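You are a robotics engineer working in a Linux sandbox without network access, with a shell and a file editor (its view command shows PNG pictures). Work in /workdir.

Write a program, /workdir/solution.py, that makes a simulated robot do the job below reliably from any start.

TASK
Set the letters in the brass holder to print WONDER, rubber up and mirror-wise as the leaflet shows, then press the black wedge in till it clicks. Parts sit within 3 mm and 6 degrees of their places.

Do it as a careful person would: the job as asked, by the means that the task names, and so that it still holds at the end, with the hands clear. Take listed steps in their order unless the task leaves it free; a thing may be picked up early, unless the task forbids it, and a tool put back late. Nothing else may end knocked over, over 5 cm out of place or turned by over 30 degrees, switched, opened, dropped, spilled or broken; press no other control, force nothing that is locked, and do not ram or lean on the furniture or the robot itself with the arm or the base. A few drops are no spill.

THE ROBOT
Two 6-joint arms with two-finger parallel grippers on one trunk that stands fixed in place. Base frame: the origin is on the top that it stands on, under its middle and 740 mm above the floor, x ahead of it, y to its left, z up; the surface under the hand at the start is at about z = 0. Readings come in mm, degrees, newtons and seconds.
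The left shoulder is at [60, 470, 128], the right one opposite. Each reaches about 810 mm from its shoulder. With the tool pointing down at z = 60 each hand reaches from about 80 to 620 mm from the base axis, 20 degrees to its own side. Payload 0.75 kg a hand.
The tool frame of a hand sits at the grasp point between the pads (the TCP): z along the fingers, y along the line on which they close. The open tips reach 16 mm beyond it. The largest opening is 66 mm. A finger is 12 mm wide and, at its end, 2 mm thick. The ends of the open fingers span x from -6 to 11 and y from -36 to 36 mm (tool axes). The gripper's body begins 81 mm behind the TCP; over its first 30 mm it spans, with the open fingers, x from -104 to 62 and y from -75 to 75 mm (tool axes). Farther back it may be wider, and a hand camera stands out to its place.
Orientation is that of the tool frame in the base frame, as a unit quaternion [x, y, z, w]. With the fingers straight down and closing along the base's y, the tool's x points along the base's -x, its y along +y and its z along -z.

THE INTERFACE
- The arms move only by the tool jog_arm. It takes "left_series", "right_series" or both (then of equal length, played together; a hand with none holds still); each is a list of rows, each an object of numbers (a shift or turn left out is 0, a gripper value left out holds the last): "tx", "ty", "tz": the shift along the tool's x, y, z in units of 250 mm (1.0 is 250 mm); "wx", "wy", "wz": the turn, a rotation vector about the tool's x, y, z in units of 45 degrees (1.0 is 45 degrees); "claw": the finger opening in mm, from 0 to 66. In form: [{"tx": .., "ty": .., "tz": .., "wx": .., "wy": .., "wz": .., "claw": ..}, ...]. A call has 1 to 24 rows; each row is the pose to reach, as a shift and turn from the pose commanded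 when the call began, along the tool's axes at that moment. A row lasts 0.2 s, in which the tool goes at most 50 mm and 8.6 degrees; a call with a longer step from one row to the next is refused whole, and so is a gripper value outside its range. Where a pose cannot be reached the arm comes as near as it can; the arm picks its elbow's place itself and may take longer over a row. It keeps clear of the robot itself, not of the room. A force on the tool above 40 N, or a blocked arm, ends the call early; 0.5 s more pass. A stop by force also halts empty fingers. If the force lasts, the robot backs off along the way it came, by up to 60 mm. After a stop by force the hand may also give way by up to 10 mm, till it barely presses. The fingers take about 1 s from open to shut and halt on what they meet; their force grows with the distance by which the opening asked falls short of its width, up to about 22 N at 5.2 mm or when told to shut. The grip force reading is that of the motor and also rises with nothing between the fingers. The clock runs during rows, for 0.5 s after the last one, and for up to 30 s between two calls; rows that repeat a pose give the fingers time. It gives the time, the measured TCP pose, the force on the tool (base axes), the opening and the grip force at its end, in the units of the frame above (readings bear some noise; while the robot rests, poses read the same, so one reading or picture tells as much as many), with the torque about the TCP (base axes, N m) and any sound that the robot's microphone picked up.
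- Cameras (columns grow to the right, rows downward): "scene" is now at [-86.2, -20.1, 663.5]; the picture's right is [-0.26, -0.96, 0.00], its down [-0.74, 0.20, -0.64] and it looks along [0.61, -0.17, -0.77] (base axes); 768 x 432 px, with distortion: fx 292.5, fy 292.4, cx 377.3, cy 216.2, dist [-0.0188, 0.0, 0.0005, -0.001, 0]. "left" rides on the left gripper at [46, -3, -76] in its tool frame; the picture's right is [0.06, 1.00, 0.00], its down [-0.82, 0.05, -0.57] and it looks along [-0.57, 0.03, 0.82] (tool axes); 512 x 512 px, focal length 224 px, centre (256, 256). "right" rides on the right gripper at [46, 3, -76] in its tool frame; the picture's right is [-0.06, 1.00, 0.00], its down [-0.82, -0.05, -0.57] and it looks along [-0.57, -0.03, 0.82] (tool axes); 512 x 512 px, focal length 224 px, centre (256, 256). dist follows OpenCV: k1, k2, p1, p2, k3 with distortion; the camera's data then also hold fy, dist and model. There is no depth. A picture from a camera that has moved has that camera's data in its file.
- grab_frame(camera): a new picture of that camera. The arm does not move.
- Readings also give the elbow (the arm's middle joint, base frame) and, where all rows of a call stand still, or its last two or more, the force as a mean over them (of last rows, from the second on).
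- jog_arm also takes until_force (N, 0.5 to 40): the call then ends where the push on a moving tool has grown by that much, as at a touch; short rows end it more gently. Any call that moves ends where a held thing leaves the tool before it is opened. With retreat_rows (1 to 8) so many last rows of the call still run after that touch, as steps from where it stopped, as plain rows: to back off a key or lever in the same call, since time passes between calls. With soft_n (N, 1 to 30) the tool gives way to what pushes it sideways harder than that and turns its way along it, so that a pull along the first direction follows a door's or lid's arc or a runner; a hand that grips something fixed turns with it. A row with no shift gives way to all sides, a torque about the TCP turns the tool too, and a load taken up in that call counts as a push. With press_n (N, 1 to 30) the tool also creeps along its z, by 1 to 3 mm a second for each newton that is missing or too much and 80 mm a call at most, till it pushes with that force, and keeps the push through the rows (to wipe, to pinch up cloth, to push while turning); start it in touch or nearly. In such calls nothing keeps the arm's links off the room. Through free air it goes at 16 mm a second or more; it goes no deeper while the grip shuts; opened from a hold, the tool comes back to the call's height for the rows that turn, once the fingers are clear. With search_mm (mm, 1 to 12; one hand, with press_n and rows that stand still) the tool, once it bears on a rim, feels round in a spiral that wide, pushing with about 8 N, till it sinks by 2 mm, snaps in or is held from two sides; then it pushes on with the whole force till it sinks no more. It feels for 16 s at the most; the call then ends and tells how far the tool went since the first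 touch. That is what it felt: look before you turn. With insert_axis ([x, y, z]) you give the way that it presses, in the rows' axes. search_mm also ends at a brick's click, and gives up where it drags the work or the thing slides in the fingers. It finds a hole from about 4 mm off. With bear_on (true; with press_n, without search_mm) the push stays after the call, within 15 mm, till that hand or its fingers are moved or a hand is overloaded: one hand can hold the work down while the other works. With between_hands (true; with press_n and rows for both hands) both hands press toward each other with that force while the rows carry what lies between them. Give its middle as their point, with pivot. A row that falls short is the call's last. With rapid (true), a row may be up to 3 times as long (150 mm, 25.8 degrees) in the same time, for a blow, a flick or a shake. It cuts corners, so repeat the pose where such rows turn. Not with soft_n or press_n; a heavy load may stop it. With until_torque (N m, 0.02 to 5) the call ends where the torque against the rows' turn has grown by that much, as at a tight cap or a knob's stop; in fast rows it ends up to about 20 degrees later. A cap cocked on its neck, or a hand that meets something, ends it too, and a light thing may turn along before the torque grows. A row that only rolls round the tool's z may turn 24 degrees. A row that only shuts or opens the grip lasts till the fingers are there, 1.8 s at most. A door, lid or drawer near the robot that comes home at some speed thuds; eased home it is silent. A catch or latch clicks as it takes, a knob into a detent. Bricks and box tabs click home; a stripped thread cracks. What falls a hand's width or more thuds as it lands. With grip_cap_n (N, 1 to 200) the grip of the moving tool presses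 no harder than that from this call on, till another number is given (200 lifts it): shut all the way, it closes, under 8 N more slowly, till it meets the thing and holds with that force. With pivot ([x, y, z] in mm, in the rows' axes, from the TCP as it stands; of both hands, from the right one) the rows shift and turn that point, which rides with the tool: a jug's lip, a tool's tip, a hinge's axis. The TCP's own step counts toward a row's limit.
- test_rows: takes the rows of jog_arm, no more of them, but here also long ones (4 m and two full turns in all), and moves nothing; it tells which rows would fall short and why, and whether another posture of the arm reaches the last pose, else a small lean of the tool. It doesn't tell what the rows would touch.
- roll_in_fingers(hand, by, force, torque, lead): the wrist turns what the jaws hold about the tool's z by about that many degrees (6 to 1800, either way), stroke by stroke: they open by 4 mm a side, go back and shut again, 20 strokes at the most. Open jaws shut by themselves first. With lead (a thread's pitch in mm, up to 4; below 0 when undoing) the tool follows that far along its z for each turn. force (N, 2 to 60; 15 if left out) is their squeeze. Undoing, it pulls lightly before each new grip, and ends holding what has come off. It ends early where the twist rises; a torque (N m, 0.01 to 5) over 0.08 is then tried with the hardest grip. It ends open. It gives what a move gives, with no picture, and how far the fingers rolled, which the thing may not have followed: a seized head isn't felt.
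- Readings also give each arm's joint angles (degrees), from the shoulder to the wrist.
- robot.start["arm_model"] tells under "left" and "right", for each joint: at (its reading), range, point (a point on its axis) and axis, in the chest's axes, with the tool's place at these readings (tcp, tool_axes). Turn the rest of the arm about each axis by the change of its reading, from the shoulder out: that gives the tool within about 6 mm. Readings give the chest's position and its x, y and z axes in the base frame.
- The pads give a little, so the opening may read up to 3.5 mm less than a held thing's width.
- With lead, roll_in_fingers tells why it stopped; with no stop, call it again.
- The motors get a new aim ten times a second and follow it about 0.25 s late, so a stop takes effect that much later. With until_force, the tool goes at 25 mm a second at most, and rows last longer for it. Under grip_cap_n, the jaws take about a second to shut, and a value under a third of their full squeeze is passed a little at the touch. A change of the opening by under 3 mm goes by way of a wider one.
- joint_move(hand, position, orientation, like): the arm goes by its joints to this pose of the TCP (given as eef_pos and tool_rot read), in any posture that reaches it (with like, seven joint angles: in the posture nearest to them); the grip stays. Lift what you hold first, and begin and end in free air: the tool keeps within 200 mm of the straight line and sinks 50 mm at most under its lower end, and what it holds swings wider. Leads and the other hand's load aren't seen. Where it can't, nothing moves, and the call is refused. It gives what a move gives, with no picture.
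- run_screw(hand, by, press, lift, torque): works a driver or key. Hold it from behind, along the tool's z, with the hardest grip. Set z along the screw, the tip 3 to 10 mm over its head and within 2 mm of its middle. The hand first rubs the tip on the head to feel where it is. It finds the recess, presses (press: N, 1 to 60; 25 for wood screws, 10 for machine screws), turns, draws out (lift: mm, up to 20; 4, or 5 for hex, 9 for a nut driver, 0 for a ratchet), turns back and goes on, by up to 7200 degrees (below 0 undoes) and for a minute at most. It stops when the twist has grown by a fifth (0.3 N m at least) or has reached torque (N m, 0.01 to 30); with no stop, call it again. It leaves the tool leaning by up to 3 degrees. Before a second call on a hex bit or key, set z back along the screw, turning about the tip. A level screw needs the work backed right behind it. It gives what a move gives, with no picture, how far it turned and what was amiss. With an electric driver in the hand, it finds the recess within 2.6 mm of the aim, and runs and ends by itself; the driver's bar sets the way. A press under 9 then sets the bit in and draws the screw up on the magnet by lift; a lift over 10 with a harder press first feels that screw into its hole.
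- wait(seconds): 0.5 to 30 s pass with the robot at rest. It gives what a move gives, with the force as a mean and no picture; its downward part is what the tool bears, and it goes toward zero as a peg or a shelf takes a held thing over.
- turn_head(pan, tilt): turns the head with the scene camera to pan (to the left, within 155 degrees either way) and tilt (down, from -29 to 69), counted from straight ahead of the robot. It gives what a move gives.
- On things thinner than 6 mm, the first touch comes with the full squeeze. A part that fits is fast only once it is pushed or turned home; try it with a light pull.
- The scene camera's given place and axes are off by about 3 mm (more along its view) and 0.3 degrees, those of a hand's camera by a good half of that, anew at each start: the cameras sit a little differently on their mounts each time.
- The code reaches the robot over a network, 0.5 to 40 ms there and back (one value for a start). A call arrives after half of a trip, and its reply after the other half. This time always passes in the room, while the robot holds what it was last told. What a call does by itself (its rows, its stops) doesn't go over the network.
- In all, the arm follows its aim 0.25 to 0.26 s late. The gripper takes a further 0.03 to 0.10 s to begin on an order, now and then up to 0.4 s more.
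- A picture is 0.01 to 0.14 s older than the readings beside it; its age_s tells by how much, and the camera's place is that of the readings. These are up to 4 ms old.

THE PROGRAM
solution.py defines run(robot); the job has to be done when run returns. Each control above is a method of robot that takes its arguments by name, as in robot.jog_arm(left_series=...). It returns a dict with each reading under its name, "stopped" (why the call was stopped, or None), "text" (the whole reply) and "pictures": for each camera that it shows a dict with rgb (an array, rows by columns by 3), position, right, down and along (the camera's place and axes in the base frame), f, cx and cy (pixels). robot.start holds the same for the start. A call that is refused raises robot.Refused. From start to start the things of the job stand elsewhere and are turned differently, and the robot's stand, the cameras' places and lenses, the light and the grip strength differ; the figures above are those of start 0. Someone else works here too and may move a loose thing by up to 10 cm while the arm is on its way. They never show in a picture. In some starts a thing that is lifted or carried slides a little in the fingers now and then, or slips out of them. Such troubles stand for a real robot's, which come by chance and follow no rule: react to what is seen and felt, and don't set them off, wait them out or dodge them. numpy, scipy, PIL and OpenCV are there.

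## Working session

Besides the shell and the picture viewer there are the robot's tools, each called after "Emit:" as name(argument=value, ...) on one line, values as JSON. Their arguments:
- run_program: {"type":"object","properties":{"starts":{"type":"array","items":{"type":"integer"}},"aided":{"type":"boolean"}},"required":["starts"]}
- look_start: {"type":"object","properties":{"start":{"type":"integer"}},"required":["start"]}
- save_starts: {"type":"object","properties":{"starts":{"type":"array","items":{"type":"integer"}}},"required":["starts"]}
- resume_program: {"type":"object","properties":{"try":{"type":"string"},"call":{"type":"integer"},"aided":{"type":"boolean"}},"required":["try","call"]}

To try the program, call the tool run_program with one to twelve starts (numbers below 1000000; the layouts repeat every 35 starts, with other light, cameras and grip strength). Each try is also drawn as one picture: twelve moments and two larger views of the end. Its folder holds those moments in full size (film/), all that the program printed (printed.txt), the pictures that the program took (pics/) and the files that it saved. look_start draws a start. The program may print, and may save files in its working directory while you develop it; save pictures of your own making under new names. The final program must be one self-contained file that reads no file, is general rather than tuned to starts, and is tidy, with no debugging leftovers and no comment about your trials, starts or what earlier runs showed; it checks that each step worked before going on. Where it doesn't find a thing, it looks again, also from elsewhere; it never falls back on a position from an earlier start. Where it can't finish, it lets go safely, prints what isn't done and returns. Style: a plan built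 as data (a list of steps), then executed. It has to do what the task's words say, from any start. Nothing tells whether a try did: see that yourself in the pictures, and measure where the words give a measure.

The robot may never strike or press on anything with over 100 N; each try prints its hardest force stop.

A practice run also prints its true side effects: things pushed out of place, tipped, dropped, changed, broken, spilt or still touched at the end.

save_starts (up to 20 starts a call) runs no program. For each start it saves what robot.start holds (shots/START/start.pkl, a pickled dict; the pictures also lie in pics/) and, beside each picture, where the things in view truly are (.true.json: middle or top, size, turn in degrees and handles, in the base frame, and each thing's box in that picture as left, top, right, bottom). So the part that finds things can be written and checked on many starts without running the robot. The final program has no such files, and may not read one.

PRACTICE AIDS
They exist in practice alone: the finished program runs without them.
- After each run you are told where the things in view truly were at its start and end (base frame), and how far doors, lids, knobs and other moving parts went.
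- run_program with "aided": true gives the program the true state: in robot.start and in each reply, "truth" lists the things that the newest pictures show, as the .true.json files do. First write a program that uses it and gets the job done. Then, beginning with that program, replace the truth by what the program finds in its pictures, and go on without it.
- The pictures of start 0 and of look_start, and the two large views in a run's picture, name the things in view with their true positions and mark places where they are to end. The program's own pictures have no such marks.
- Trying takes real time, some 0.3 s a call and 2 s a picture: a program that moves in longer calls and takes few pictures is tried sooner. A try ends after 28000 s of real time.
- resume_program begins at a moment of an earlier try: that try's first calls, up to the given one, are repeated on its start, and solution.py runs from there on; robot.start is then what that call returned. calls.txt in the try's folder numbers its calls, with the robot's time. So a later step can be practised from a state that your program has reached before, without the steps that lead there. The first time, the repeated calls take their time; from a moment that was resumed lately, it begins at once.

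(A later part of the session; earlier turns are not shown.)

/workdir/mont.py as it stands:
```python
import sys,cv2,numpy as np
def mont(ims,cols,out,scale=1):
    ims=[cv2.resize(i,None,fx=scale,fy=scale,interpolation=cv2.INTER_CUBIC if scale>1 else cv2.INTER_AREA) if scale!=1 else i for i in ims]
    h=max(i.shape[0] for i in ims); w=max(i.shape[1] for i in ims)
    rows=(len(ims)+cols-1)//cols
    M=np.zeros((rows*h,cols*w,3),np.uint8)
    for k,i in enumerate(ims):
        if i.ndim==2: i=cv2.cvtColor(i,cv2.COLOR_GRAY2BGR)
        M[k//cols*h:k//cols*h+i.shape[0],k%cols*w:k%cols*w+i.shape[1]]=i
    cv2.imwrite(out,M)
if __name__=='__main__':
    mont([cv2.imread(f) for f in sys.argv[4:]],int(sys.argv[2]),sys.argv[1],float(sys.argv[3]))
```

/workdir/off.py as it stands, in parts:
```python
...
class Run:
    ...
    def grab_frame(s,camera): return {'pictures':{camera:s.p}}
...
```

View /workdir/my/m1.png

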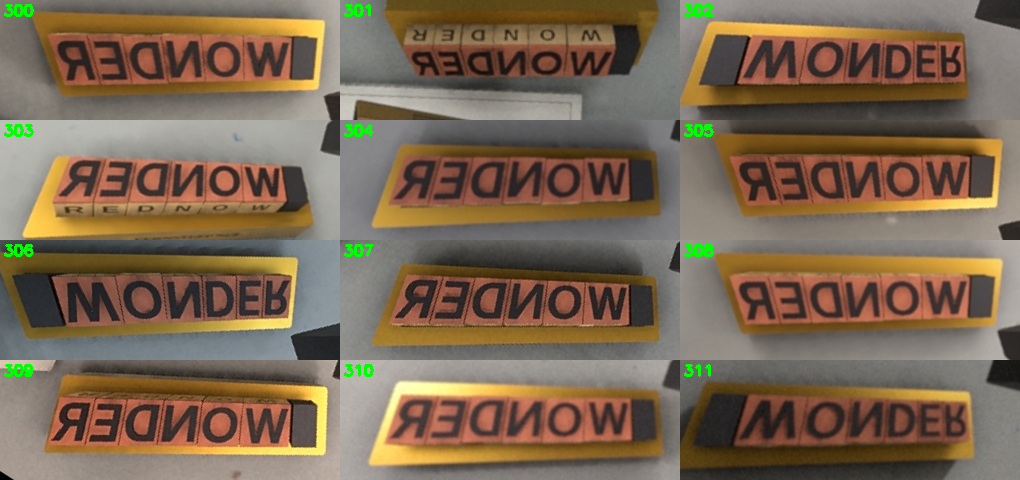

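Emit:
run_program(starts=[312,313,314,315,316,317,318,319,320,321,322,323])

```text
start 312: the program ran to its end; ended at 1839 s after 1326 calls; force stops 0; side effects: none; picture: runs/056_start312/film.png
truly, at the start (base frame, mm): brass letter holder middle [301.0, -274.0, 12.0], turned 59.0 degrees; letter r stamp middle [289.0, -397.0, 16.0], turned 57.0 degrees; letter e stamp middle [423.0, 10.0, 16.0], turned -110.0 degrees; letter d stamp middle [420.0, -241.0, 16.0], turned -111.0 degrees; letter n stamp middle [413.0, -351.0, 16.0], turned -166.0 degrees; letter o stamp middle [357.0, -54.0, 16.0], turned -113.0 degrees; letter w stamp middle [190.0, -6.0, 16.0], turned -47.0 degrees; locking wedge middle [140.0, -178.0, 14.0], turned 58.0 degrees; shrine column middle [423.0, 395.0, 69.0], turned -90.0 degrees; shrine column middle [423.0, 335.0, 69.0], turned -90.0 degrees; letter s stamp middle [338.0, -410.0, 16.0], turned -90.0 degrees; shrine plinth middle [318.0, 545.0, 10.0], turned -90.0 degrees; column stand middle [423.0, 365.0, 10.0], turned -90.0 degrees; leaflet middle [626.0, 545.0, 133.0], turned -90.0 degrees; shrine roof middle [298.0, 320.0, 22.0], turned -90.0 degrees; brass finial middle [413.0, 270.0, 15.0], turned -90.0 degrees
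truly, at the end (base frame, mm): brass letter holder middle [301.0, -274.0, 12.0], turned 59.0 degrees; letter r stamp middle [272.0, -323.0, 27.0], turned 59.0 degrees; letter e stamp middle [290.0, -292.0, 19.0], turned -115.0 degrees; letter d stamp middle [420.0, -241.0, 16.0], turned -111.0 degrees; letter n stamp middle [413.0, -351.0, 16.0], turned -166.0 degrees; letter o stamp middle [357.0, -54.0, 16.0], turned -113.0 degrees; letter w stamp middle [190.0, -6.0, 16.0], turned -47.0 degrees; locking wedge middle [140.0, -178.0, 14.0], turned 58.0 degrees; shrine column middle [423.0, 395.0, 69.0], turned -90.0 degrees; shrine column middle [423.0, 335.0, 69.0], turned -90.0 degrees; letter s stamp middle [338.0, -410.0, 16.0], turned -90.0 degrees; shrine plinth middle [318.0, 545.0, 10.0], turned -90.0 degrees; column stand middle [423.0, 365.0, 10.0], turned -90.0 degrees; leaflet middle [626.0, 545.0, 133.0], turned -90.0 degrees; shrine roof middle [298.0, 320.0, 22.0], turned -90.0 degrees; brass finial middle [413.0, 270.0, 15.0], turned -90.0 degrees
Trying to set the E: the E is not in its place.
Trying to set the E: the E is nowhere to be seen.
Trying to set the E: the E is no longer there.
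Trying to set the E: the E is no longer there.
Trying to set the E: the E is no longer there.
Trying to set the E: the E is nowhere to be seen.
Trying to set the E: the E is nowhere to be seen.
Trying to set the E: the E is nowhere to be seen.
Trying to set the E: the E is nowhere to be seen.
Trying to set the E: the E is nowhere to be seen.
Trying to set the E: the E is nowhere to be seen.
Trying to set the E: the E is nowhere to be seen.
Not done: set the E; set the D; set the N; set the O; set the W; press the wedge in till it clicks; take the hands away.

start 313: the program ran to its end; ended at 311 s after 311 calls; force stops 0; side effects: none; picture: runs/056_start313/film.png
truly, at the start (base frame, mm): brass letter holder middle [193.0, -155.0, 12.0], turned 82.0 degrees; letter r stamp middle [228.0, -408.0, 16.0], turned -95.0 degrees; letter e stamp middle [471.0, -200.0, 16.0], turned -156.0 degrees; letter d stamp middle [321.0, 12.0, 16.0], turned -91.0 degrees; letter n stamp middle [392.0, -27.0, 16.0], turned 160.0 degrees; letter o stamp middle [287.0, -343.0, 16.0], turned 169.0 degrees; letter w stamp middle [305.0, -164.0, 16.0], turned -142.0 degrees; locking wedge middle [393.0, -312.0, 14.0], turned 145.0 degrees; letter a stamp middle [268.0, -20.0, 16.0], turned -90.0 degrees; brass finial middle [413.0, 220.0, 15.0], turned -90.0 degrees; letter s stamp middle [338.0, -410.0, 16.0], turned -90.0 degrees; brass finial middle [413.0, 270.0, 15.0], turned -90.0 degrees; shrine roof middle [298.0, 320.0, 22.0], turned -90.0 degrees; shrine column middle [423.0, 335.0, 69.0], turned -90.0 degrees; leaflet middle [614.0, -176.0, 133.0], turned -88.0 degrees; column stand middle [423.0, 365.0, 10.0], turned -90.0 degrees
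truly, at the end (base frame, mm): brass letter holder middle [194.0, -155.0, 12.0], turned 82.0 degrees; letter r stamp middle [186.0, -213.0, 27.0], turned 82.0 degrees; letter e stamp middle [188.0, -198.0, 27.0], turned 82.0 degrees; letter d stamp middle [190.0, -181.0, 27.0], turned 82.0 degrees; letter n stamp middle [193.0, -163.0, 27.0], turned 82.0 degrees; letter o stamp middle [196.0, -143.0, 27.0], turned -98.0 degrees; letter w stamp middle [199.0, -119.0, 27.0], turned 82.0 degrees; locking wedge middle [202.0, -97.0, 25.0], turned -98.0 degrees; shrine column middle [423.0, 395.0, 69.0], turned -90.0 degrees; shrine column middle [423.0, 335.0, 69.0], turned -90.0 degrees; letter s stamp middle [338.0, -410.0, 16.0], turned -90.0 degrees; shrine plinth middle [318.0, 545.0, 10.0], turned -90.0 degrees; column stand middle [423.0, 365.0, 10.0], turned -90.0 degrees; leaflet middle [626.0, 545.0, 133.0], turned -90.0 degrees; shrine roof middle [298.0, 320.0, 22.0], turned -90.0 degrees; brass finial middle [413.0, 270.0, 15.0], turned -90.0 degrees
WONDER is set and the wedge has clicked.

start 314: the program ran to its end; ended at 379 s after 270 calls; force stops 0; side effects: none; picture: runs/056_start314/film.png
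truly, at the start (base frame, mm): brass letter holder middle [222.0, -190.0, 12.0], turned 38.0 degrees; letter r stamp middle [425.0, -220.0, 16.0], turned -94.0 degrees; letter e stamp middle [477.0, 34.0, 16.0], turned 87.0 degrees; letter d stamp middle [460.0, -180.0, 16.0], turned 161.0 degrees; letter n stamp middle [382.0, -277.0, 16.0], turned -59.0 degrees; letter o stamp middle [221.0, -497.0, 16.0], turned 178.0 degrees; letter w stamp middle [426.0, -61.0, 16.0], turned 168.0 degrees; locking wedge middle [349.0, -169.0, 14.0], turned -28.0 degrees; letter a stamp middle [268.0, -20.0, 16.0], turned -90.0 degrees; brass finial middle [413.0, 220.0, 15.0], turned -90.0 degrees; brass finial middle [413.0, 270.0, 15.0], turned -90.0 degrees; shrine column middle [423.0, 335.0, 69.0], turned -90.0 degrees; letter s stamp middle [338.0, -410.0, 16.0], turned -90.0 degrees; shrine roof middle [298.0, 320.0, 22.0], turned -90.0 degrees; moss paint tub middle [678.0, 105.0, 23.0], turned -90.0 degrees; column stand middle [423.0, 365.0, 10.0], turned -90.0 degrees
truly, at the end (base frame, mm): brass letter holder middle [221.0, -192.0, 12.0], turned 38.0 degrees; letter r stamp middle [175.0, -228.0, 27.0], turned 38.0 degrees; letter e stamp middle [187.0, -218.0, 27.0], turned 38.0 degrees; letter d stamp middle [200.0, -208.0, 27.0], turned 38.0 degrees; letter n stamp middle [215.0, -197.0, 27.0], turned -142.0 degrees; letter o stamp middle [231.0, -184.0, 27.0], turned 38.0 degrees; letter w stamp middle [250.0, -169.0, 27.0], turned 38.0 degrees; locking wedge middle [268.0, -155.0, 25.0], turned 38.0 degrees; shrine column middle [423.0, 395.0, 69.0], turned -90.0 degrees; shrine column middle [423.0, 335.0, 69.0], turned -90.0 degrees; letter s stamp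 middle [338.0, -410.0, 16.0], turned -90.0 degrees; shrine plinth middle [318.0, 545.0, 10.0], turned -90.0 degrees; column stand middle [423.0, 365.0, 10.0], turned -90.0 degrees; leaflet middle [627.0, 545.0, 133.0], turned -90.0 degrees; shrine roof middle [298.0, 320.0, 22.0], turned -90.0 degrees; brass finial middle [413.0, 270.0, 15.0], turned -90.0 degrees
WONDER is set and the wedge has clicked.

start 315: the program ran to its end; ended at 360 s after 309 calls; force stops 0; side effects: none; picture: runs/056_start315/film.png
truly, at the start (base frame, mm): brass letter holder middle [235.0, -272.0, 12.0], turned 178.0 degrees; letter r stamp middle [136.0, -375.0, 16.0], turned -94.0 degrees; letter e stamp middle [486.0, -43.0, 16.0], turned -175.0 degrees; letter d stamp middle [317.0, -208.0, 16.0], turned 33.0 degrees; letter n stamp middle [350.0, -257.0, 16.0], turned 27.0 degrees; letter o stamp middle [288.0, -494.0, 16.0], turned -105.0 degrees; letter w stamp middle [234.0, -133.0, 16.0], turned 35.0 degrees; locking wedge middle [280.0, -387.0, 14.0], turned -150.0 degrees; shrine column middle [423.0, 395.0, 69.0], turned -90.0 degrees; shrine column middle [423.0, 335.0, 69.0], turned -90.0 degrees; letter s stamp middle [338.0, -410.0, 16.0], turned -90.0 degrees; shrine plinth middle [318.0, 545.0, 10.0], turned -90.0 degrees; column stand middle [423.0, 365.0, 10.0], turned -90.0 degrees; leaflet middle [627.0, 545.0, 133.0], turned -90.0 degrees; shrine roof middle [298.0, 320.0, 22.0], turned -90.0 degrees; brass finial middle [413.0, 270.0, 15.0], turned -90.0 degrees
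truly, at the end (base frame, mm): brass letter holder middle [242.0, -271.0, 12.0], turned 179.0 degrees; letter r stamp middle [300.0, -272.0, 27.0], turned 179.0 degrees; letter e stamp middle [285.0, -272.0, 27.0], turned 179.0 degrees; letter d stamp middle [268.0, -272.0, 27.0], turned 179.0 degrees; letter n stamp middle [249.0, -271.0, 27.0], turned 179.0 degrees; letter o stamp middle [229.0, -271.0, 27.0], turned -1.0 degrees; letter w stamp middle [205.0, -270.0, 27.0], turned 179.0 degrees; locking wedge middle [182.0, -270.0, 25.0], turned -1.0 degrees; shrine column middle [423.0, 395.0, 69.0], turned -90.0 degrees; shrine column middle [423.0, 335.0, 69.0], turned -90.0 degrees; shrine plinth middle [318.0, 545.0, 10.0], turned -90.0 degrees; column stand middle [423.0, 365.0, 10.0], turned -90.0 degrees; letter s stamp middle [338.0, -410.0, 16.0], turned -90.0 degrees; leaflet middle [627.0, 545.0, 133.0], turned -90.0 degrees; shrine roof middle [298.0, 320.0, 22.0], turned -90.0 degrees; brass finial middle [413.0, 270.0, 15.0], turned -90.0 degrees
Trying to press the wedge in till it clicks: stopped in row 12 (right hand): the held thing left the tool; the commanded pose is now the measured one.
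WONDER is set and the wedge has clicked.

start 316: the program ran to its end; ended at 374 s after 284 calls; force stops 0; side effects: none; picture: runs/056_start316/film.png
truly, at the start (base frame, mm): brass letter holder middle [299.0, -206.0, 12.0], turned -153.0 degrees; letter r stamp middle [399.0, -77.0, 16.0], turned -17.0 degrees; letter e stamp middle [356.0, 132.0, 16.0], turned 19.0 degrees; letter d stamp middle [165.0, -225.0, 16.0], turned -144.0 degrees; letter n stamp middle [244.0, -400.0, 16.0], turned -80.0 degrees; letter o stamp middle [291.0, -360.0, 16.0], turned -122.0 degrees; letter w stamp middle [242.0, -121.0, 16.0], turned 170.0 degrees; locking wedge middle [319.0, 14.0, 14.0], turned 15.0 degrees; letter a stamp middle [268.0, -20.0, 16.0], turned -90.0 degrees; brass finial middle [413.0, 220.0, 15.0], turned -90.0 degrees; letter s stamp middle [338.0, -410.0, 16.0], turned -90.0 degrees; brass finial middle [413.0, 270.0, 15.0], turned -90.0 degrees; shrine roof middle [298.0, 320.0, 22.0], turned -90.0 degrees; shrine column middle [423.0, 335.0, 69.0], turned -90.0 degrees; leaflet middle [627.0, -186.0, 133.0], turned -90.0 degrees; column stand middle [423.0, 365.0, 10.0], turned -90.0 degrees
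truly, at the end (base frame, mm): brass letter holder middle [303.0, -203.0, 12.0], turned -153.0 degrees; letter r stamp middle [354.0, -176.0, 27.0], turned -153.0 degrees; letter e stamp middle [340.0, -183.0, 27.0], turned -153.0 degrees; letter d stamp middle [326.0, -191.0, 27.0], turned -153.0 degrees; letter n stamp middle [309.0, -199.0, 27.0], turned 27.0 degrees; letter o stamp middle [291.0, -209.0, 27.0], turned 27.0 degrees; letter w stamp middle [269.0, -220.0, 27.0], turned -153.0 degrees; locking wedge middle [250.0, -230.0, 25.0], turned 27.0 degrees; shrine column middle [423.0, 395.0, 69.0], turned -90.0 degrees; shrine column middle [423.0, 335.0, 69.0], turned -90.0 degrees; letter s stamp middle [338.0, -410.0, 16.0], turned -90.0 degrees; shrine plinth middle [318.0, 545.0, 10.0], turned -90.0 degrees; column stand middle [423.0, 365.0, 10.0], turned -90.0 degrees; leaflet middle [626.0, 545.0, 133.0], turned -90.0 degrees; shrine roof middle [298.0, 320.0, 22.0], turned -90.0 degrees; brass finial middle [413.0, 270.0, 15.0], turned -90.0 degrees
Trying to set the N: the N is not where it was.
WONDER is set and the wedge has clicked.

start 317: the program ran to its end; ended at 309 s after 207 calls; force stops 0; side effects: none; picture: runs/056_start317/film.png
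truly, at the start (base frame, mm): brass letter holder middle [298.0, -189.0, 12.0], turned -82.0 degrees; letter r stamp middle [424.0, -357.0, 16.0], turned 88.0 degrees; letter e stamp middle [448.0, -74.0, 16.0], turned -31.0 degrees; letter d stamp middle [396.0, -93.0, 16.0], turned -177.0 degrees; letter n stamp middle [265.0, -359.0, 16.0], turned -176.0 degrees; letter o stamp middle [345.0, -60.0, 16.0], turned -23.0 degrees; letter w stamp middle [93.0, -111.0, 16.0], turned 70.0 degrees; locking wedge middle [181.0, -51.0, 14.0], turned -1.0 degrees; shrine column middle [423.0, 395.0, 69.0], turned -90.0 degrees; shrine column middle [423.0, 335.0, 69.0], turned -90.0 degrees; letter s stamp middle [338.0, -410.0, 16.0], turned -90.0 degrees; shrine plinth middle [318.0, 545.0, 10.0], turned -90.0 degrees; column stand middle [423.0, 365.0, 10.0], turned -90.0 degrees; leaflet middle [627.0, 545.0, 133.0], turned -90.0 degrees; shrine roof middle [298.0, 320.0, 22.0], turned -90.0 degrees; brass finial middle [413.0, 270.0, 15.0], turned -90.0 degrees
truly, at the end (base frame, mm): brass letter holder middle [297.0, -189.0, 12.0], turned -82.0 degrees; letter r stamp middle [289.0, -131.0, 27.0], turned -82.0 degrees; letter e stamp middle [291.0, -147.0, 27.0], turned -82.0 degrees; letter d stamp middle [294.0, -163.0, 27.0], turned -82.0 degrees; letter n stamp middle [296.0, -182.0, 27.0], turned 98.0 degrees; letter o stamp middle [299.0, -202.0, 27.0], turned 98.0 degrees; letter w stamp middle [302.0, -226.0, 27.0], turned -82.0 degrees; locking wedge middle [305.0, -248.0, 25.0], turned 98.0 degrees; shrine column middle [423.0, 395.0, 69.0], turned -90.0 degrees; letter s stamp middle [338.0, -410.0, 16.0], turned -90.0 degrees; shrine column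 middle [423.0, 335.0, 69.0], turned -90.0 degrees; shrine plinth middle [318.0, 545.0, 10.0], turned -90.0 degrees; column stand middle [423.0, 365.0, 10.0], turned -90.0 degrees; leaflet middle [627.0, 545.0, 133.0], turned -90.0 degrees; shrine roof middle [298.0, 320.0, 22.0], turned -90.0 degrees; brass finial middle [413.0, 270.0, 15.0], turned -90.0 degrees
WONDER is set and the wedge has clicked.

start 318: the program ran to its end; ended at 326 s after 220 calls; force stops 0; side effects: none; picture: runs/056_start318/film.png
truly, at the start (base frame, mm): brass letter holder middle [265.0, -253.0, 12.0], turned -111.0 degrees; letter r stamp middle [373.0, -453.0, 16.0], turned 107.0 degrees; letter e stamp middle [408.0, -151.0, 16.0], turned -3.0 degrees; letter d stamp middle [385.0, -69.0, 16.0], turned 124.0 degrees; letter n stamp middle [463.0, -214.0, 16.0], turned -39.0 degrees; letter o stamp middle [301.0, -129.0, 16.0], turned -125.0 degrees; letter w stamp middle [431.0, -65.0, 16.0], turned 173.0 degrees; locking wedge middle [363.0, -238.0, 14.0], turned 48.0 degrees; shrine column middle [423.0, 395.0, 69.0], turned -90.0 degrees; shrine column middle [423.0, 335.0, 69.0], turned -90.0 degrees; letter s stamp middle [338.0, -410.0, 16.0], turned -90.0 degrees; shrine plinth middle [318.0, 545.0, 10.0], turned -90.0 degrees; column stand middle [423.0, 365.0, 10.0], turned -90.0 degrees; leaflet middle [627.0, 545.0, 133.0], turned -90.0 degrees; shrine roof middle [298.0, 320.0, 22.0], turned -90.0 degrees; brass finial middle [413.0, 270.0, 15.0], turned -90.0 degrees
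truly, at the end (base frame, mm): brass letter holder middle [265.0, -253.0, 12.0], turned -111.0 degrees; letter r stamp middle [286.0, -198.0, 27.0], turned -110.0 degrees; letter e stamp middle [280.0, -213.0, 27.0], turned -110.0 degrees; letter d stamp middle [275.0, -228.0, 27.0], turned -110.0 degrees; letter n stamp middle [268.0, -246.0, 27.0], turned 70.0 degrees; letter o stamp middle [261.0, -265.0, 27.0], turned 70.0 degrees; letter w stamp middle [253.0, -288.0, 27.0], turned -110.0 degrees; locking wedge middle [245.0, -309.0, 25.0], turned -110.0 degrees; shrine column middle [423.0, 395.0, 69.0], turned -90.0 degrees; letter s stamp middle [338.0, -410.0, 16.0], turned -90.0 degrees; shrine column middle [423.0, 335.0, 69.0], turned -90.0 degrees; shrine plinth middle [318.0, 545.0, 10.0], turned -90.0 degrees; column stand middle [423.0, 365.0, 10.0], turned -90.0 degrees; leaflet middle [627.0, 545.0, 133.0], turned -90.0 degrees; shrine roof middle [298.0, 320.0, 22.0], turned -90.0 degrees; brass finial middle [413.0, 270.0, 15.0], turned -90.0 degrees
Trying to set the E: the E has left the fingers.
WONDER is set and the wedge has clicked.

start 319: the program ran to its end; ended at 303 s after 212 calls; force stops 0; side effects: none; picture: runs/056_start319/film.png
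truly, at the start (base frame, mm): brass letter holder middle [253.0, -241.0, 12.0], turned 169.0 degrees; letter r stamp middle [452.0, -135.0, 16.0], turned -163.0 degrees; letter e stamp middle [444.0, -234.0, 16.0], turned -78.0 degrees; letter d stamp middle [407.0, -78.0, 16.0], turned 22.0 degrees; letter n stamp middle [318.0, -334.0, 16.0], turned 27.0 degrees; letter o stamp middle [343.0, -109.0, 16.0], turned 58.0 degrees; letter w stamp middle [323.0, 42.0, 16.0], turned -32.0 degrees; locking wedge middle [430.0, -308.0, 14.0], turned -169.0 degrees; shrine column middle [423.0, 395.0, 69.0], turned -90.0 degrees; shrine column middle [423.0, 335.0, 69.0], turned -90.0 degrees; shrine plinth middle [318.0, 545.0, 10.0], turned -90.0 degrees; column stand middle [423.0, 365.0, 10.0], turned -90.0 degrees; leaflet middle [626.0, 545.0, 133.0], turned -90.0 degrees; shrine roof middle [298.0, 320.0, 22.0], turned -90.0 degrees; brass finial middle [413.0, 270.0, 15.0], turned -90.0 degrees; brass finial middle [413.0, 220.0, 15.0], turned -90.0 degrees
truly, at the end (base frame, mm): brass letter holder middle [255.0, -232.0, 12.0], turned 167.0 degrees; letter r stamp middle [312.0, -246.0, 27.0], turned 167.0 degrees; letter e stamp middle [297.0, -242.0, 27.0], turned 167.0 degrees; letter d stamp middle [281.0, -238.0, 27.0], turned 167.0 degrees; letter n stamp middle [263.0, -234.0, 27.0], turned 167.0 degrees; letter o stamp middle [243.0, -229.0, 27.0], turned 167.0 degrees; letter w stamp middle [219.0, -224.0, 27.0], turned 167.0 degrees; locking wedge middle [197.0, -219.0, 25.0], turned -14.0 degrees; shrine column middle [423.0, 395.0, 69.0], turned -90.0 degrees; shrine column middle [423.0, 335.0, 69.0], turned -90.0 degrees; shrine plinth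 middle [318.0, 545.0, 10.0], turned -90.0 degrees; column stand middle [423.0, 365.0, 10.0], turned -90.0 degrees; letter s stamp middle [338.0, -410.0, 16.0], turned -90.0 degrees; leaflet middle [626.0, 545.0, 133.0], turned -90.0 degrees; shrine roof middle [298.0, 320.0, 22.0], turned -90.0 degrees; brass finial middle [413.0, 270.0, 15.0], turned -90.0 degrees
WONDER is set and the wedge has clicked.

start 320: the program ran to its end; ended at 573 s after 514 calls; force stops 0; side effects: none; picture: runs/056_start320/film.png
truly, at the start (base frame, mm): brass letter holder middle [223.0, 115.0, 12.0], turned -83.0 degrees; letter r stamp middle [434.0, -168.0, 16.0], turned -56.0 degrees; letter e stamp middle [298.0, -27.0, 16.0], turned 71.0 degrees; letter d stamp middle [337.0, -178.0, 16.0], turned -19.0 degrees; letter n stamp middle [197.0, -427.0, 16.0], turned 129.0 degrees; letter o stamp middle [137.0, -186.0, 16.0], turned 55.0 degrees; letter w stamp middle [424.0, -9.0, 16.0], turned -138.0 degrees; locking wedge middle [306.0, -83.0, 14.0], turned -116.0 degrees; brass finial middle [363.0, 220.0, 15.0], turned -90.0 degrees; brass finial middle [363.0, 270.0, 15.0], turned -90.0 degrees; shrine column middle [373.0, 335.0, 69.0], turned -90.0 degrees; letter a stamp middle [218.0, -20.0, 16.0], turned -90.0 degrees; letter s stamp middle [288.0, -410.0, 16.0], turned -90.0 degrees; leaflet middle [573.0, -193.0, 133.0], turned -92.0 degrees; shrine roof middle [248.0, 320.0, 22.0], turned -90.0 degrees; shrine column middle [373.0, 395.0, 69.0], turned -90.0 degrees
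truly, at the end (base frame, mm): brass letter holder middle [223.0, 118.0, 12.0], turned -83.0 degrees; letter r stamp middle [216.0, 176.0, 27.0], turned -83.0 degrees; letter e stamp middle [217.0, 161.0, 27.0], turned -83.0 degrees; letter d stamp middle [220.0, 144.0, 27.0], turned -83.0 degrees; letter n stamp middle [222.0, 126.0, 27.0], turned -83.0 degrees; letter o stamp middle [225.0, 105.0, 27.0], turned -83.0 degrees; letter w stamp middle [228.0, 81.0, 27.0], turned -83.0 degrees; locking wedge middle [231.0, 59.0, 25.0], turned 97.0 degrees; shrine column middle [373.0, 395.0, 69.0], turned -90.0 degrees; shrine column middle [373.0, 335.0, 69.0], turned -90.0 degrees; leaflet middle [576.0, 545.0, 133.0], turned -90.0 degrees; column stand middle [373.0, 365.0, 10.0], turned -90.0 degrees; letter s stamp middle [288.0, -410.0, 16.0], turned -90.0 degrees; shrine plinth middle [268.0, 545.0, 10.0], turned -90.0 degrees; brass finial middle [363.0, 270.0, 15.0], turned -90.0 degrees; shrine roof middle [248.0, 320.0, 22.0], turned -90.0 degrees
Trying to set the D: the D is no longer there.
Trying to set the N: the N is not where it was.
Trying to press the wedge in till it clicks: the wedge does not click.
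WONDER is set and the wedge has clicked.

start 321: the program ran to its end; ended at 414 s after 356 calls; force stops 0; side effects: none; picture: runs/056_start321/film.png
truly, at the start (base frame, mm): brass letter holder middle [197.0, -231.0, 12.0], turned -4.0 degrees; letter r stamp middle [190.0, -409.0, 16.0], turned 79.0 degrees; letter e stamp middle [399.0, -200.0, 16.0], turned 141.0 degrees; letter d stamp middle [290.0, -136.0, 16.0], turned -93.0 degrees; letter n stamp middle [305.0, -218.0, 16.0], turned 131.0 degrees; letter o stamp middle [414.0, -158.0, 16.0], turned -70.0 degrees; letter w stamp middle [351.0, -115.0, 16.0], turned 156.0 degrees; locking wedge middle [352.0, -217.0, 14.0], turned 78.0 degrees; shrine column middle [423.0, 395.0, 69.0], turned -90.0 degrees; shrine column middle [423.0, 335.0, 69.0], turned -90.0 degrees; shrine plinth middle [318.0, 545.0, 10.0], turned -90.0 degrees; column stand middle [423.0, 365.0, 10.0], turned -90.0 degrees; leaflet middle [626.0, 545.0, 133.0], turned -90.0 degrees; shrine roof middle [298.0, 320.0, 22.0], turned -90.0 degrees; brass finial middle [413.0, 270.0, 15.0], turned -90.0 degrees; letter s stamp middle [338.0, -410.0, 16.0], turned -90.0 degrees
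truly, at the end (base frame, mm): brass letter holder middle [197.0, -231.0, 12.0], turned -4.0 degrees; letter r stamp middle [138.0, -227.0, 27.0], turned -4.0 degrees; letter e stamp middle [154.0, -228.0, 27.0], turned -4.0 degrees; letter d stamp middle [170.0, -230.0, 27.0], turned -4.0 degrees; letter n stamp middle [189.0, -231.0, 27.0], turned -4.0 degrees; letter o stamp middle [210.0, -233.0, 27.0], turned 176.0 degrees; letter w stamp middle [234.0, -235.0, 27.0], turned -4.0 degrees; locking wedge middle [256.0, -236.0, 25.0], turned 176.0 degrees; shrine column middle [423.0, 395.0, 69.0], turned -90.0 degrees; shrine column middle [423.0, 335.0, 69.0], turned -90.0 degrees; letter s stamp middle [338.0, -410.0, 16.0], turned -90.0 degrees; shrine plinth middle [318.0, 545.0, 10.0], turned -90.0 degrees; column stand middle [423.0, 365.0, 10.0], turned -90.0 degrees; leaflet middle [626.0, 545.0, 133.0], turned -90.0 degrees; shrine roof middle [298.0, 320.0, 22.0], turned -90.0 degrees; brass finial middle [413.0, 270.0, 15.0], turned -90.0 degrees
Trying to set the N: the N is not where it was.
WONDER is set and the wedge has clicked.

start 322: the program ran to its end; ended at 714 s after 482 calls; force stops 0; side effects: none; picture: runs/056_start322/film.png
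truly, at the start (base frame, mm): brass letter holder middle [278.0, 67.0, 12.0], turned -1.0 degrees; letter r stamp middle [280.0, -288.0, 16.0], turned 171.0 degrees; letter e stamp middle [24.0, -203.0, 16.0], turned 109.0 degrees; letter d stamp middle [307.0, -140.0, 16.0], turned -80.0 degrees; letter n stamp middle [262.0, -10.0, 16.0], turned -118.0 degrees; letter o stamp middle [257.0, -139.0, 16.0], turned 133.0 degrees; letter w stamp middle [181.0, -74.0, 16.0], turned 51.0 degrees; locking wedge middle [348.0, -133.0, 14.0], turned -179.0 degrees; brass finial middle [313.0, 220.0, 15.0], turned -90.0 degrees; letter a stamp middle [168.0, -20.0, 16.0], turned -90.0 degrees; brass finial middle [313.0, 270.0, 15.0], turned -90.0 degrees; shrine column middle [323.0, 335.0, 69.0], turned -90.0 degrees; leaflet middle [505.0, -176.0, 133.0], turned -98.0 degrees; moss paint tub middle [578.0, 105.0, 23.0], turned -90.0 degrees; indigo paint tub middle [598.0, 175.0, 23.0], turned -72.0 degrees; shrine column middle [323.0, 395.0, 69.0], turned -90.0 degrees
truly, at the end (base frame, mm): brass letter holder middle [278.0, 62.0, 12.0], turned 0.0 degrees; letter r stamp middle [220.0, 62.0, 27.0], turned 0.0 degrees; letter e stamp middle [236.0, 61.0, 27.0], turned 0.0 degrees; letter d stamp middle [252.0, 62.0, 27.0], turned 0.0 degrees; letter n stamp middle [271.0, 62.0, 27.0], turned -180.0 degrees; letter o stamp middle [291.0, 61.0, 27.0], turned 0.0 degrees; letter w stamp middle [316.0, 62.0, 27.0], turned 0.0 degrees; locking wedge middle [338.0, 62.0, 25.0], turned 0.0 degrees; shrine column middle [323.0, 395.0, 69.0], turned -90.0 degrees; leaflet middle [526.0, 545.0, 133.0], turned -90.0 degrees; shrine column middle [323.0, 335.0, 69.0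], turned -90.0 degrees; column stand middle [323.0, 365.0, 10.0], turned -90.0 degrees; letter s stamp middle [238.0, -410.0, 16.0], turned -90.0 degrees; plum paint tub middle [578.0, -495.0, 23.0], turned -105.0 degrees; shrine plinth middle [218.0, 545.0, 10.0], turned -90.0 degrees; brass finial middle [313.0, 270.0, 15.0], turned -90.0 degrees
Trying to set the R: stopped in row 13 (right hand): the held thing left the tool; the commanded pose is now the measured one.
Trying to set the R: the R is no longer there.
Trying to press the wedge in till it clicks: the wedge is no longer there.
Trying to press the wedge in till it clicks: the fingers do not close on the wedge.
WONDER is set and the wedge has clicked.

start 323: the program ran to its end; ended at 344 s after 227 calls; force stops 0; side effects: none; picture: runs/056_start323/film.png
truly, at the start (base frame, mm): brass letter holder middle [128.0, -22.0, 12.0], turned 67.0 degrees; letter r stamp middle [277.0, -190.0, 16.0], turned 106.0 degrees; letter e stamp middle [429.0, -355.0, 16.0], turned 146.0 degrees; letter d stamp middle [472.0, -130.0, 16.0], turned -135.0 degrees; letter n stamp middle [251.0, -268.0, 16.0], turned -120.0 degrees; letter o stamp middle [413.0, -249.0, 16.0], turned -110.0 degrees; letter w stamp middle [488.0, -286.0, 16.0], turned 16.0 degrees; locking wedge middle [452.0, 29.0, 14.0], turned 165.0 degrees; shrine column middle [423.0, 345.0, 69.0], turned -90.0 degrees; shrine plinth middle [318.0, 495.0, 10.0], turned -90.0 degrees; shrine column middle [423.0, 285.0, 69.0], turned -90.0 degrees; letter s stamp middle [338.0, -460.0, 16.0], turned -90.0 degrees; leaflet middle [627.0, 495.0, 133.0], turned -90.0 degrees; column stand middle [423.0, 315.0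, 10.0], turned -90.0 degrees; shrine roof middle [298.0, 270.0, 22.0], turned -90.0 degrees; brass finial middle [413.0, 220.0, 15.0], turned -90.0 degrees
truly, at the end (base frame, mm): brass letter holder middle [128.0, -23.0, 12.0], turned 67.0 degrees; letter r stamp middle [105.0, -77.0, 27.0], turned 67.0 degrees; letter e stamp middle [111.0, -62.0, 27.0], turned 67.0 degrees; letter d stamp middle [118.0, -47.0, 27.0], turned 66.0 degrees; letter n stamp middle [125.0, -30.0, 27.0], turned -114.0 degrees; letter o stamp middle [133.0, -11.0, 27.0], turned 66.0 degrees; letter w stamp middle [143.0, 11.0, 27.0], turned 66.0 degrees; locking wedge middle [151.0, 32.0, 25.0], turned 66.0 degrees; shrine column middle [423.0, 345.0, 69.0], turned -90.0 degrees; letter s stamp middle [338.0, -460.0, 16.0], turned -90.0 degrees; shrine plinth middle [318.0, 495.0, 10.0], turned -90.0 degrees; shrine column middle [423.0, 285.0, 69.0], turned -90.0 degrees; leaflet middle [627.0, 495.0, 133.0], turned -90.0 degrees; column stand middle [423.0, 315.0, 10.0], turned -90.0 degrees; shrine roof middle [298.0, 270.0, 22.0], turned -90.0 degrees; brass finial middle [413.0, 220.0, 15.0], turned -90.0 degrees
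WONDER is set and the wedge has clicked.
```

```bash
cd /workdir; ls runs/056_start312/pics/*.png | sed 's/.*\///; s/.png//' | sort -n | head -60 | tr '\n' ' '; sed -n '28,110p' runs/056_start312/calls.txt | awk '{printf "%s:%s:%s ",$1,$2,substr($4,1,4)}'; cat pic.py
```

```text
000_left 000_right 000_scene 001_left 004_right 006_scene 008_right 011_right 013_right 018_right 020_right 023_right 038_right 040_right 043_right 048_right 051_right 056_right 060_right 063_right 079_right 081_right 083_right 086_right 088_right 093_scene 095_right 098_right 100_right 112_scene 114_scene 116_right 125_right 134_right 138_right 142_right 145_right 148_right 150_right 152_right 154_right 157_right 159_right 161_right 163_right 169_left 172_left 176_right 179_right 181_right 183_right 185_right 188_right 190_right 192_right 194_right 198_scene 200_scene 202_right 204_right 28:32.0:jog_ 29:33.1:jog_ 30:35.2:jog_ 31:38.3:jog_ 32:38.3:grab 33:40.7:jog_ 34:40.7:grab 35:44.2:jog_ 36:44.2:grab 37:48.6:jog_ 38:52.5:jog_ 39:56.4:jog_ 40:56.4:grab 41:58.6:jog_ 42:58.6:grab 43:60.6:jog_ 44:62.0:jog_ 45:64.5:jog_ 46:64.5:grab 47:67.8:jog_ 48:71.0:jog_ 49:71.0:grab 50:72.2:jog_ 51:73.8:jog_ 52:73.8:grab 53:74.9:jog_ 54:76.0:jog_ 55:77.6:jog_ 56:78.9:jog_ 57:80.2:jog_ 58:81.5:jog_ 59:84.4:jog_ 60:85.5:jog_ 61:86.7:jog_ 62:88.8:jog_ 63:91.7:jog_ 64:91.7:grab 65:93.6:jog_ 66:93.6:grab 67:95.9:jog_ 68:95.9:grab 69:99.6:jog_ 70:99.6:grab 71:101.3:jog_ 72:101.3:grab 73:105.3:jog_ 74:109.0:jog_ 75:110.0:turn 76:110.0:grab 77:112.6:jog_ 78:112.6:grab 79:117.6:jog_ 80:117.6:grab 81:121.1:jog_ 82:121.1:grab 83:122.7:jog_ 84:124.2:jog_ 85:125.6:jog_ 86:126.9:jog_ 87:128.4:jog_ 88:129.9:jog_ 89:132.0:jog_ 90:134.8:jog_ 91:135.8:turn 92:135.8:grab 93:136.9:turn 94:136.9:grab 95:139.9:jog_ 96:139.9:grab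 97:140.1:test 98:140.1:test 99:140.1:test 100:140.1:test 101:140.2:test 102:140.2:test 103:140.2:test 104:143.7:jog_ 105:143.7:grab 106:143.8:test 107:143.8:test 108:143.8:test 109:143.8:test 110:143.8:test # pic.py run:n1,n2 run:n3 ... : montage of the pictures taken by (or last before) those call numbers
import sys,pickle,glob,cv2
from mont import mont
def files(run):
    st,log=pickle.load(open(f'runs/{run}/log.pkl','rb'))
    fs=sorted((f for f in glob.glob(f'runs/{run}/pics/*.png') if not f.split('/')[-1].startswith('000')),key=lambda f:int(f.split('/')[-1].split('_')[0]))
    ns=[l[0] for l in log if l[1]=='grab_frame']
    return dict(zip(ns,fs[len(fs)-len(ns):]))
def full(run): return run if '_' in run else sorted(glob.glob(f'runs/{int(run.split(".")[0]):03d}_start{run.split(".")[1]}'))[0][5:]
if __name__=='__main__':
    ims=[]
    for a in sys.argv[1:]:
        run,ns=a.split(':'); F=files(full(run))
        for n in ns.split(','):
            k=max(k for k in F if k<=int(n)); im=cv2.imread(F[k]); im=im[:330,56:456] if im.shape[0]==512 else cv2.resize(im[:,120:644],(400,330)); im=im.copy(); cv2.putText(im,run+':'+str(k),(5,20),0,0.6,(0,255,0),2); ims.append(im)
    mont(ims,min(4 if len(ims)>6 or len(ims)==4 else 3,len(ims)),'my/m1.png',1 if len(ims)>2 else 1.5)
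```

```bash
cd /workdir && cat > pic2.py <<'E'
import sys,glob,cv2
from mont import mont
ims=[]
for n in sys.argv[2].split(','):
    f=glob.glob('runs/%s/pics/%03d_*.png'%(sys.argv[1],int(n)))[0]; im=cv2.imread(f)[:330,56:456].copy(); cv2.putText(im,n,(5,20),0,0.6,(0,255,0),2); ims.append(im)
mont(ims,4,'my/m1.png',0.9)
E
python3 pic2.py 056_start312 56,60,63,79,81,83,86,88,95,98,100,116
```

```text
(no output)
```

View /workdir/my/m1.png

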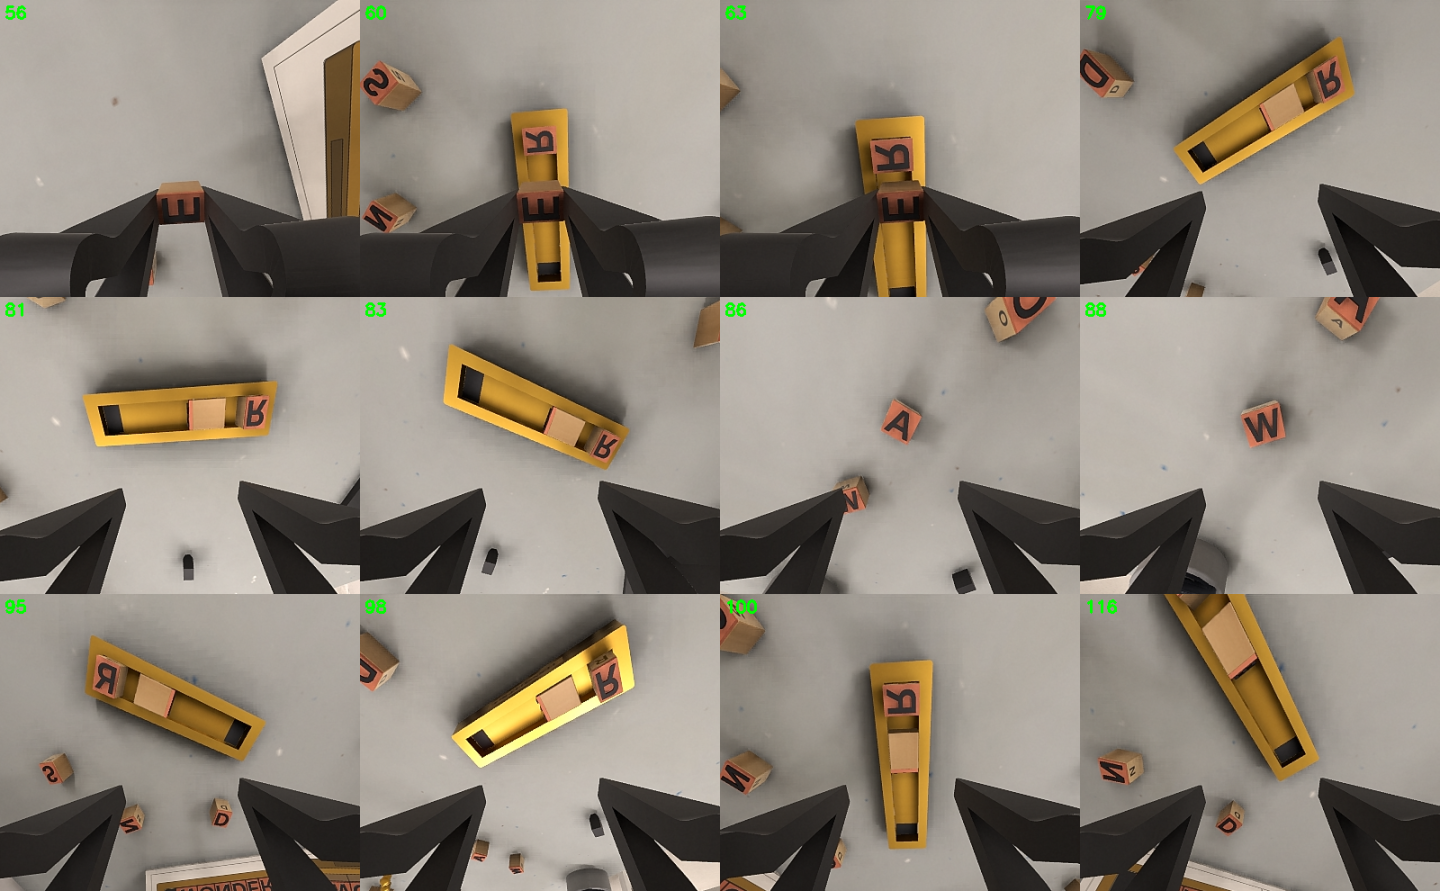

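```bash
cd /workdir && cp solution.py my/solution_run056.py; cat sab_resume.py; cat > solution.py <<'E'
def run(robot):
    s=robot.start
    print({k:s.get(k) for k in ('clock','right_eef_pos','right_tool_rot','right_force','right_grip_width','heard')})
    r=robot.grab_frame(camera='right')
    for t in r['truth']:
        if t['name'] in('letter e stamp','letter r stamp','brass letter holder'): print(t['name'],t['centre'],t['tilt'],t['yaw'],t['foot_top_z'])
E
```

```text
def sabotage(R):
    global PLAN
    R.start=dict(R.start); R.start['pictures']={h:R.r.grab_frame(camera=h)['pictures'][h] for h in SIDE}
    def stock(j):
        j.room.row=['R','E','D']; j.room.slack=12; j.room.holder=upright(429,42,-170); j.checked=list(j.room.row); j.room.touched|=set('RED')
        j.arm=j.arms['right']
        for hand in ('right','left'):
            j.use(hand); j.park(); j.arm.calibrate()
        j.survey(); j.view_holder()
    PLAN=[Step('stock',stock)]+PLAN[4:]
```

Emit:
resume_program(try="056_start312", call=58, aided=true)

```text
start 312: the program ran to its end; ended at 82 s after 1 calls; force stops 0; side effects: letter e is still touched; picture: runs/057_start312/film.png
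truly, at the start (base frame, mm): brass letter holder middle [301.0, -274.0, 12.0], turned 59.0 degrees; letter r stamp middle [289.0, -397.0, 16.0], turned 57.0 degrees; letter e stamp middle [423.0, 10.0, 16.0], turned -110.0 degrees; letter d stamp middle [420.0, -241.0, 16.0], turned -111.0 degrees; letter n stamp middle [413.0, -351.0, 16.0], turned -166.0 degrees; letter o stamp middle [357.0, -54.0, 16.0], turned -113.0 degrees; letter w stamp middle [190.0, -6.0, 16.0], turned -47.0 degrees; locking wedge middle [140.0, -178.0, 14.0], turned 58.0 degrees; shrine column middle [423.0, 395.0, 69.0], turned -90.0 degrees; shrine column middle [423.0, 335.0, 69.0], turned -90.0 degrees; letter s stamp middle [338.0, -410.0, 16.0], turned -90.0 degrees; shrine plinth middle [318.0, 545.0, 10.0], turned -90.0 degrees; column stand middle [423.0, 365.0, 10.0], turned -90.0 degrees; leaflet middle [626.0, 545.0, 133.0], turned -90.0 degrees; shrine roof middle [298.0, 320.0, 22.0], turned -90.0 degrees; brass finial middle [413.0, 270.0, 15.0], turned -90.0 degrees
truly, at the end (base frame, mm): brass letter holder middle [301.0, -274.0, 12.0], turned 59.0 degrees; letter r stamp middle [272.0, -323.0, 27.0], turned 60.0 degrees; letter e stamp middle [284.0, -303.0, 29.0], turned 59.0 degrees; letter d stamp middle [420.0, -241.0, 16.0], turned -111.0 degrees; letter n stamp middle [413.0, -351.0, 16.0], turned -166.0 degrees; letter o stamp middle [357.0, -54.0, 16.0], turned -113.0 degrees; letter w stamp middle [190.0, -6.0, 16.0], turned -47.0 degrees; locking wedge middle [140.0, -178.0, 14.0], turned 58.0 degrees; letter s stamp middle [338.0, -410.0, 16.0], turned -90.0 degrees; shrine column middle [423.0, 395.0, 69.0], turned -90.0 degrees; shrine column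 middle [423.0, 335.0, 69.0], turned -90.0 degrees; letter a stamp middle [268.0, -20.0, 16.0], turned -90.0 degrees; shrine plinth middle [318.0, 545.0, 10.0], turned -90.0 degrees; column stand middle [423.0, 365.0, 10.0], turned -90.0 degrees; leaflet middle [626.0, 545.0, 133.0], turned -90.0 degrees; shrine roof middle [298.0, 320.0, 22.0], turned -90.0 degrees
{'clock': 81.5, 'right_eef_pos': [282.9, -298.1, 46.7], 'right_tool_rot': [-0.474, 0.876, -0.029, -0.083], 'right_force': [0.3, 0.8, 1.4], 'right_grip_width': 20.8, 'heard': None}
brass letter holder [301.0, -274.0, 12.0] 0 59.0 [0.0, 23.0]
letter r stamp [272.0, -323.0, 27.0] 0 60.0 [11.0, 42.0]
letter e stamp [284.0, -303.0, 29.0] 1 59.0 [13.0, 45.0]
```

Emit:
resume_program(try="056_start312", call=60, aided=true)

```text
start 312: the program ran to its end; ended at 86 s after 1 calls; force stops 0; side effects: letter e is still touched; letter r is still touched; picture: runs/058_start312/film.png
truly, at the start (base frame, mm): brass letter holder middle [301.0, -274.0, 12.0], turned 59.0 degrees; letter r stamp middle [289.0, -397.0, 16.0], turned 57.0 degrees; letter e stamp middle [423.0, 10.0, 16.0], turned -110.0 degrees; letter d stamp middle [420.0, -241.0, 16.0], turned -111.0 degrees; letter n stamp middle [413.0, -351.0, 16.0], turned -166.0 degrees; letter o stamp middle [357.0, -54.0, 16.0], turned -113.0 degrees; letter w stamp middle [190.0, -6.0, 16.0], turned -47.0 degrees; locking wedge middle [140.0, -178.0, 14.0], turned 58.0 degrees; shrine column middle [423.0, 395.0, 69.0], turned -90.0 degrees; shrine column middle [423.0, 335.0, 69.0], turned -90.0 degrees; letter s stamp middle [338.0, -410.0, 16.0], turned -90.0 degrees; shrine plinth middle [318.0, 545.0, 10.0],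 turned -90.0 degrees; column stand middle [423.0, 365.0, 10.0], turned -90.0 degrees; leaflet middle [626.0, 545.0, 133.0], turned -90.0 degrees; shrine roof middle [298.0, 320.0, 22.0], turned -90.0 degrees; brass finial middle [413.0, 270.0, 15.0], turned -90.0 degrees
truly, at the end (base frame, mm): brass letter holder middle [301.0, -274.0, 12.0], turned 59.0 degrees; letter r stamp middle [272.0, -324.0, 27.0], turned 59.0 degrees; letter e stamp middle [280.0, -310.0, 30.0], turned 59.0 degrees; letter d stamp middle [420.0, -241.0, 16.0], turned -111.0 degrees; letter n stamp middle [413.0, -351.0, 16.0], turned -166.0 degrees; letter o stamp middle [357.0, -54.0, 16.0], turned -113.0 degrees; letter w stamp middle [190.0, -6.0, 16.0], turned -47.0 degrees; locking wedge middle [140.0, -178.0, 14.0], turned 58.0 degrees; letter s stamp middle [338.0, -410.0, 16.0], turned -90.0 degrees; shrine column middle [423.0, 395.0, 69.0], turned -90.0 degrees; shrine column middle [423.0, 335.0, 69.0], turned -90.0 degrees; shrine plinth middle [318.0, 545.0, 10.0], turned -90.0 degrees; column stand middle [423.0, 365.0, 10.0], turned -90.0 degrees; letter a stamp middle [268.0, -20.0, 16.0], turned -90.0 degrees; leaflet middle [626.0, 545.0, 133.0], turned -90.0 degrees; shrine roof middle [298.0, 320.0, 22.0], turned -90.0 degrees
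{'clock': 85.5, 'right_eef_pos': [278.2, -305.6, 48.3], 'right_tool_rot': [-0.475, 0.876, -0.027, -0.08], 'right_force': [-0.3, 0.4, -0.1], 'right_grip_width': 20.8, 'heard': None}
brass letter holder [301.0, -274.0, 12.0] 0 59.0 [0.0, 23.0]
letter r stamp [272.0, -324.0, 27.0] 4 59.0 [11.0, 43.0]
letter e stamp [280.0, -310.0, 30.0] 2 59.0 [15.0, 46.0]
```

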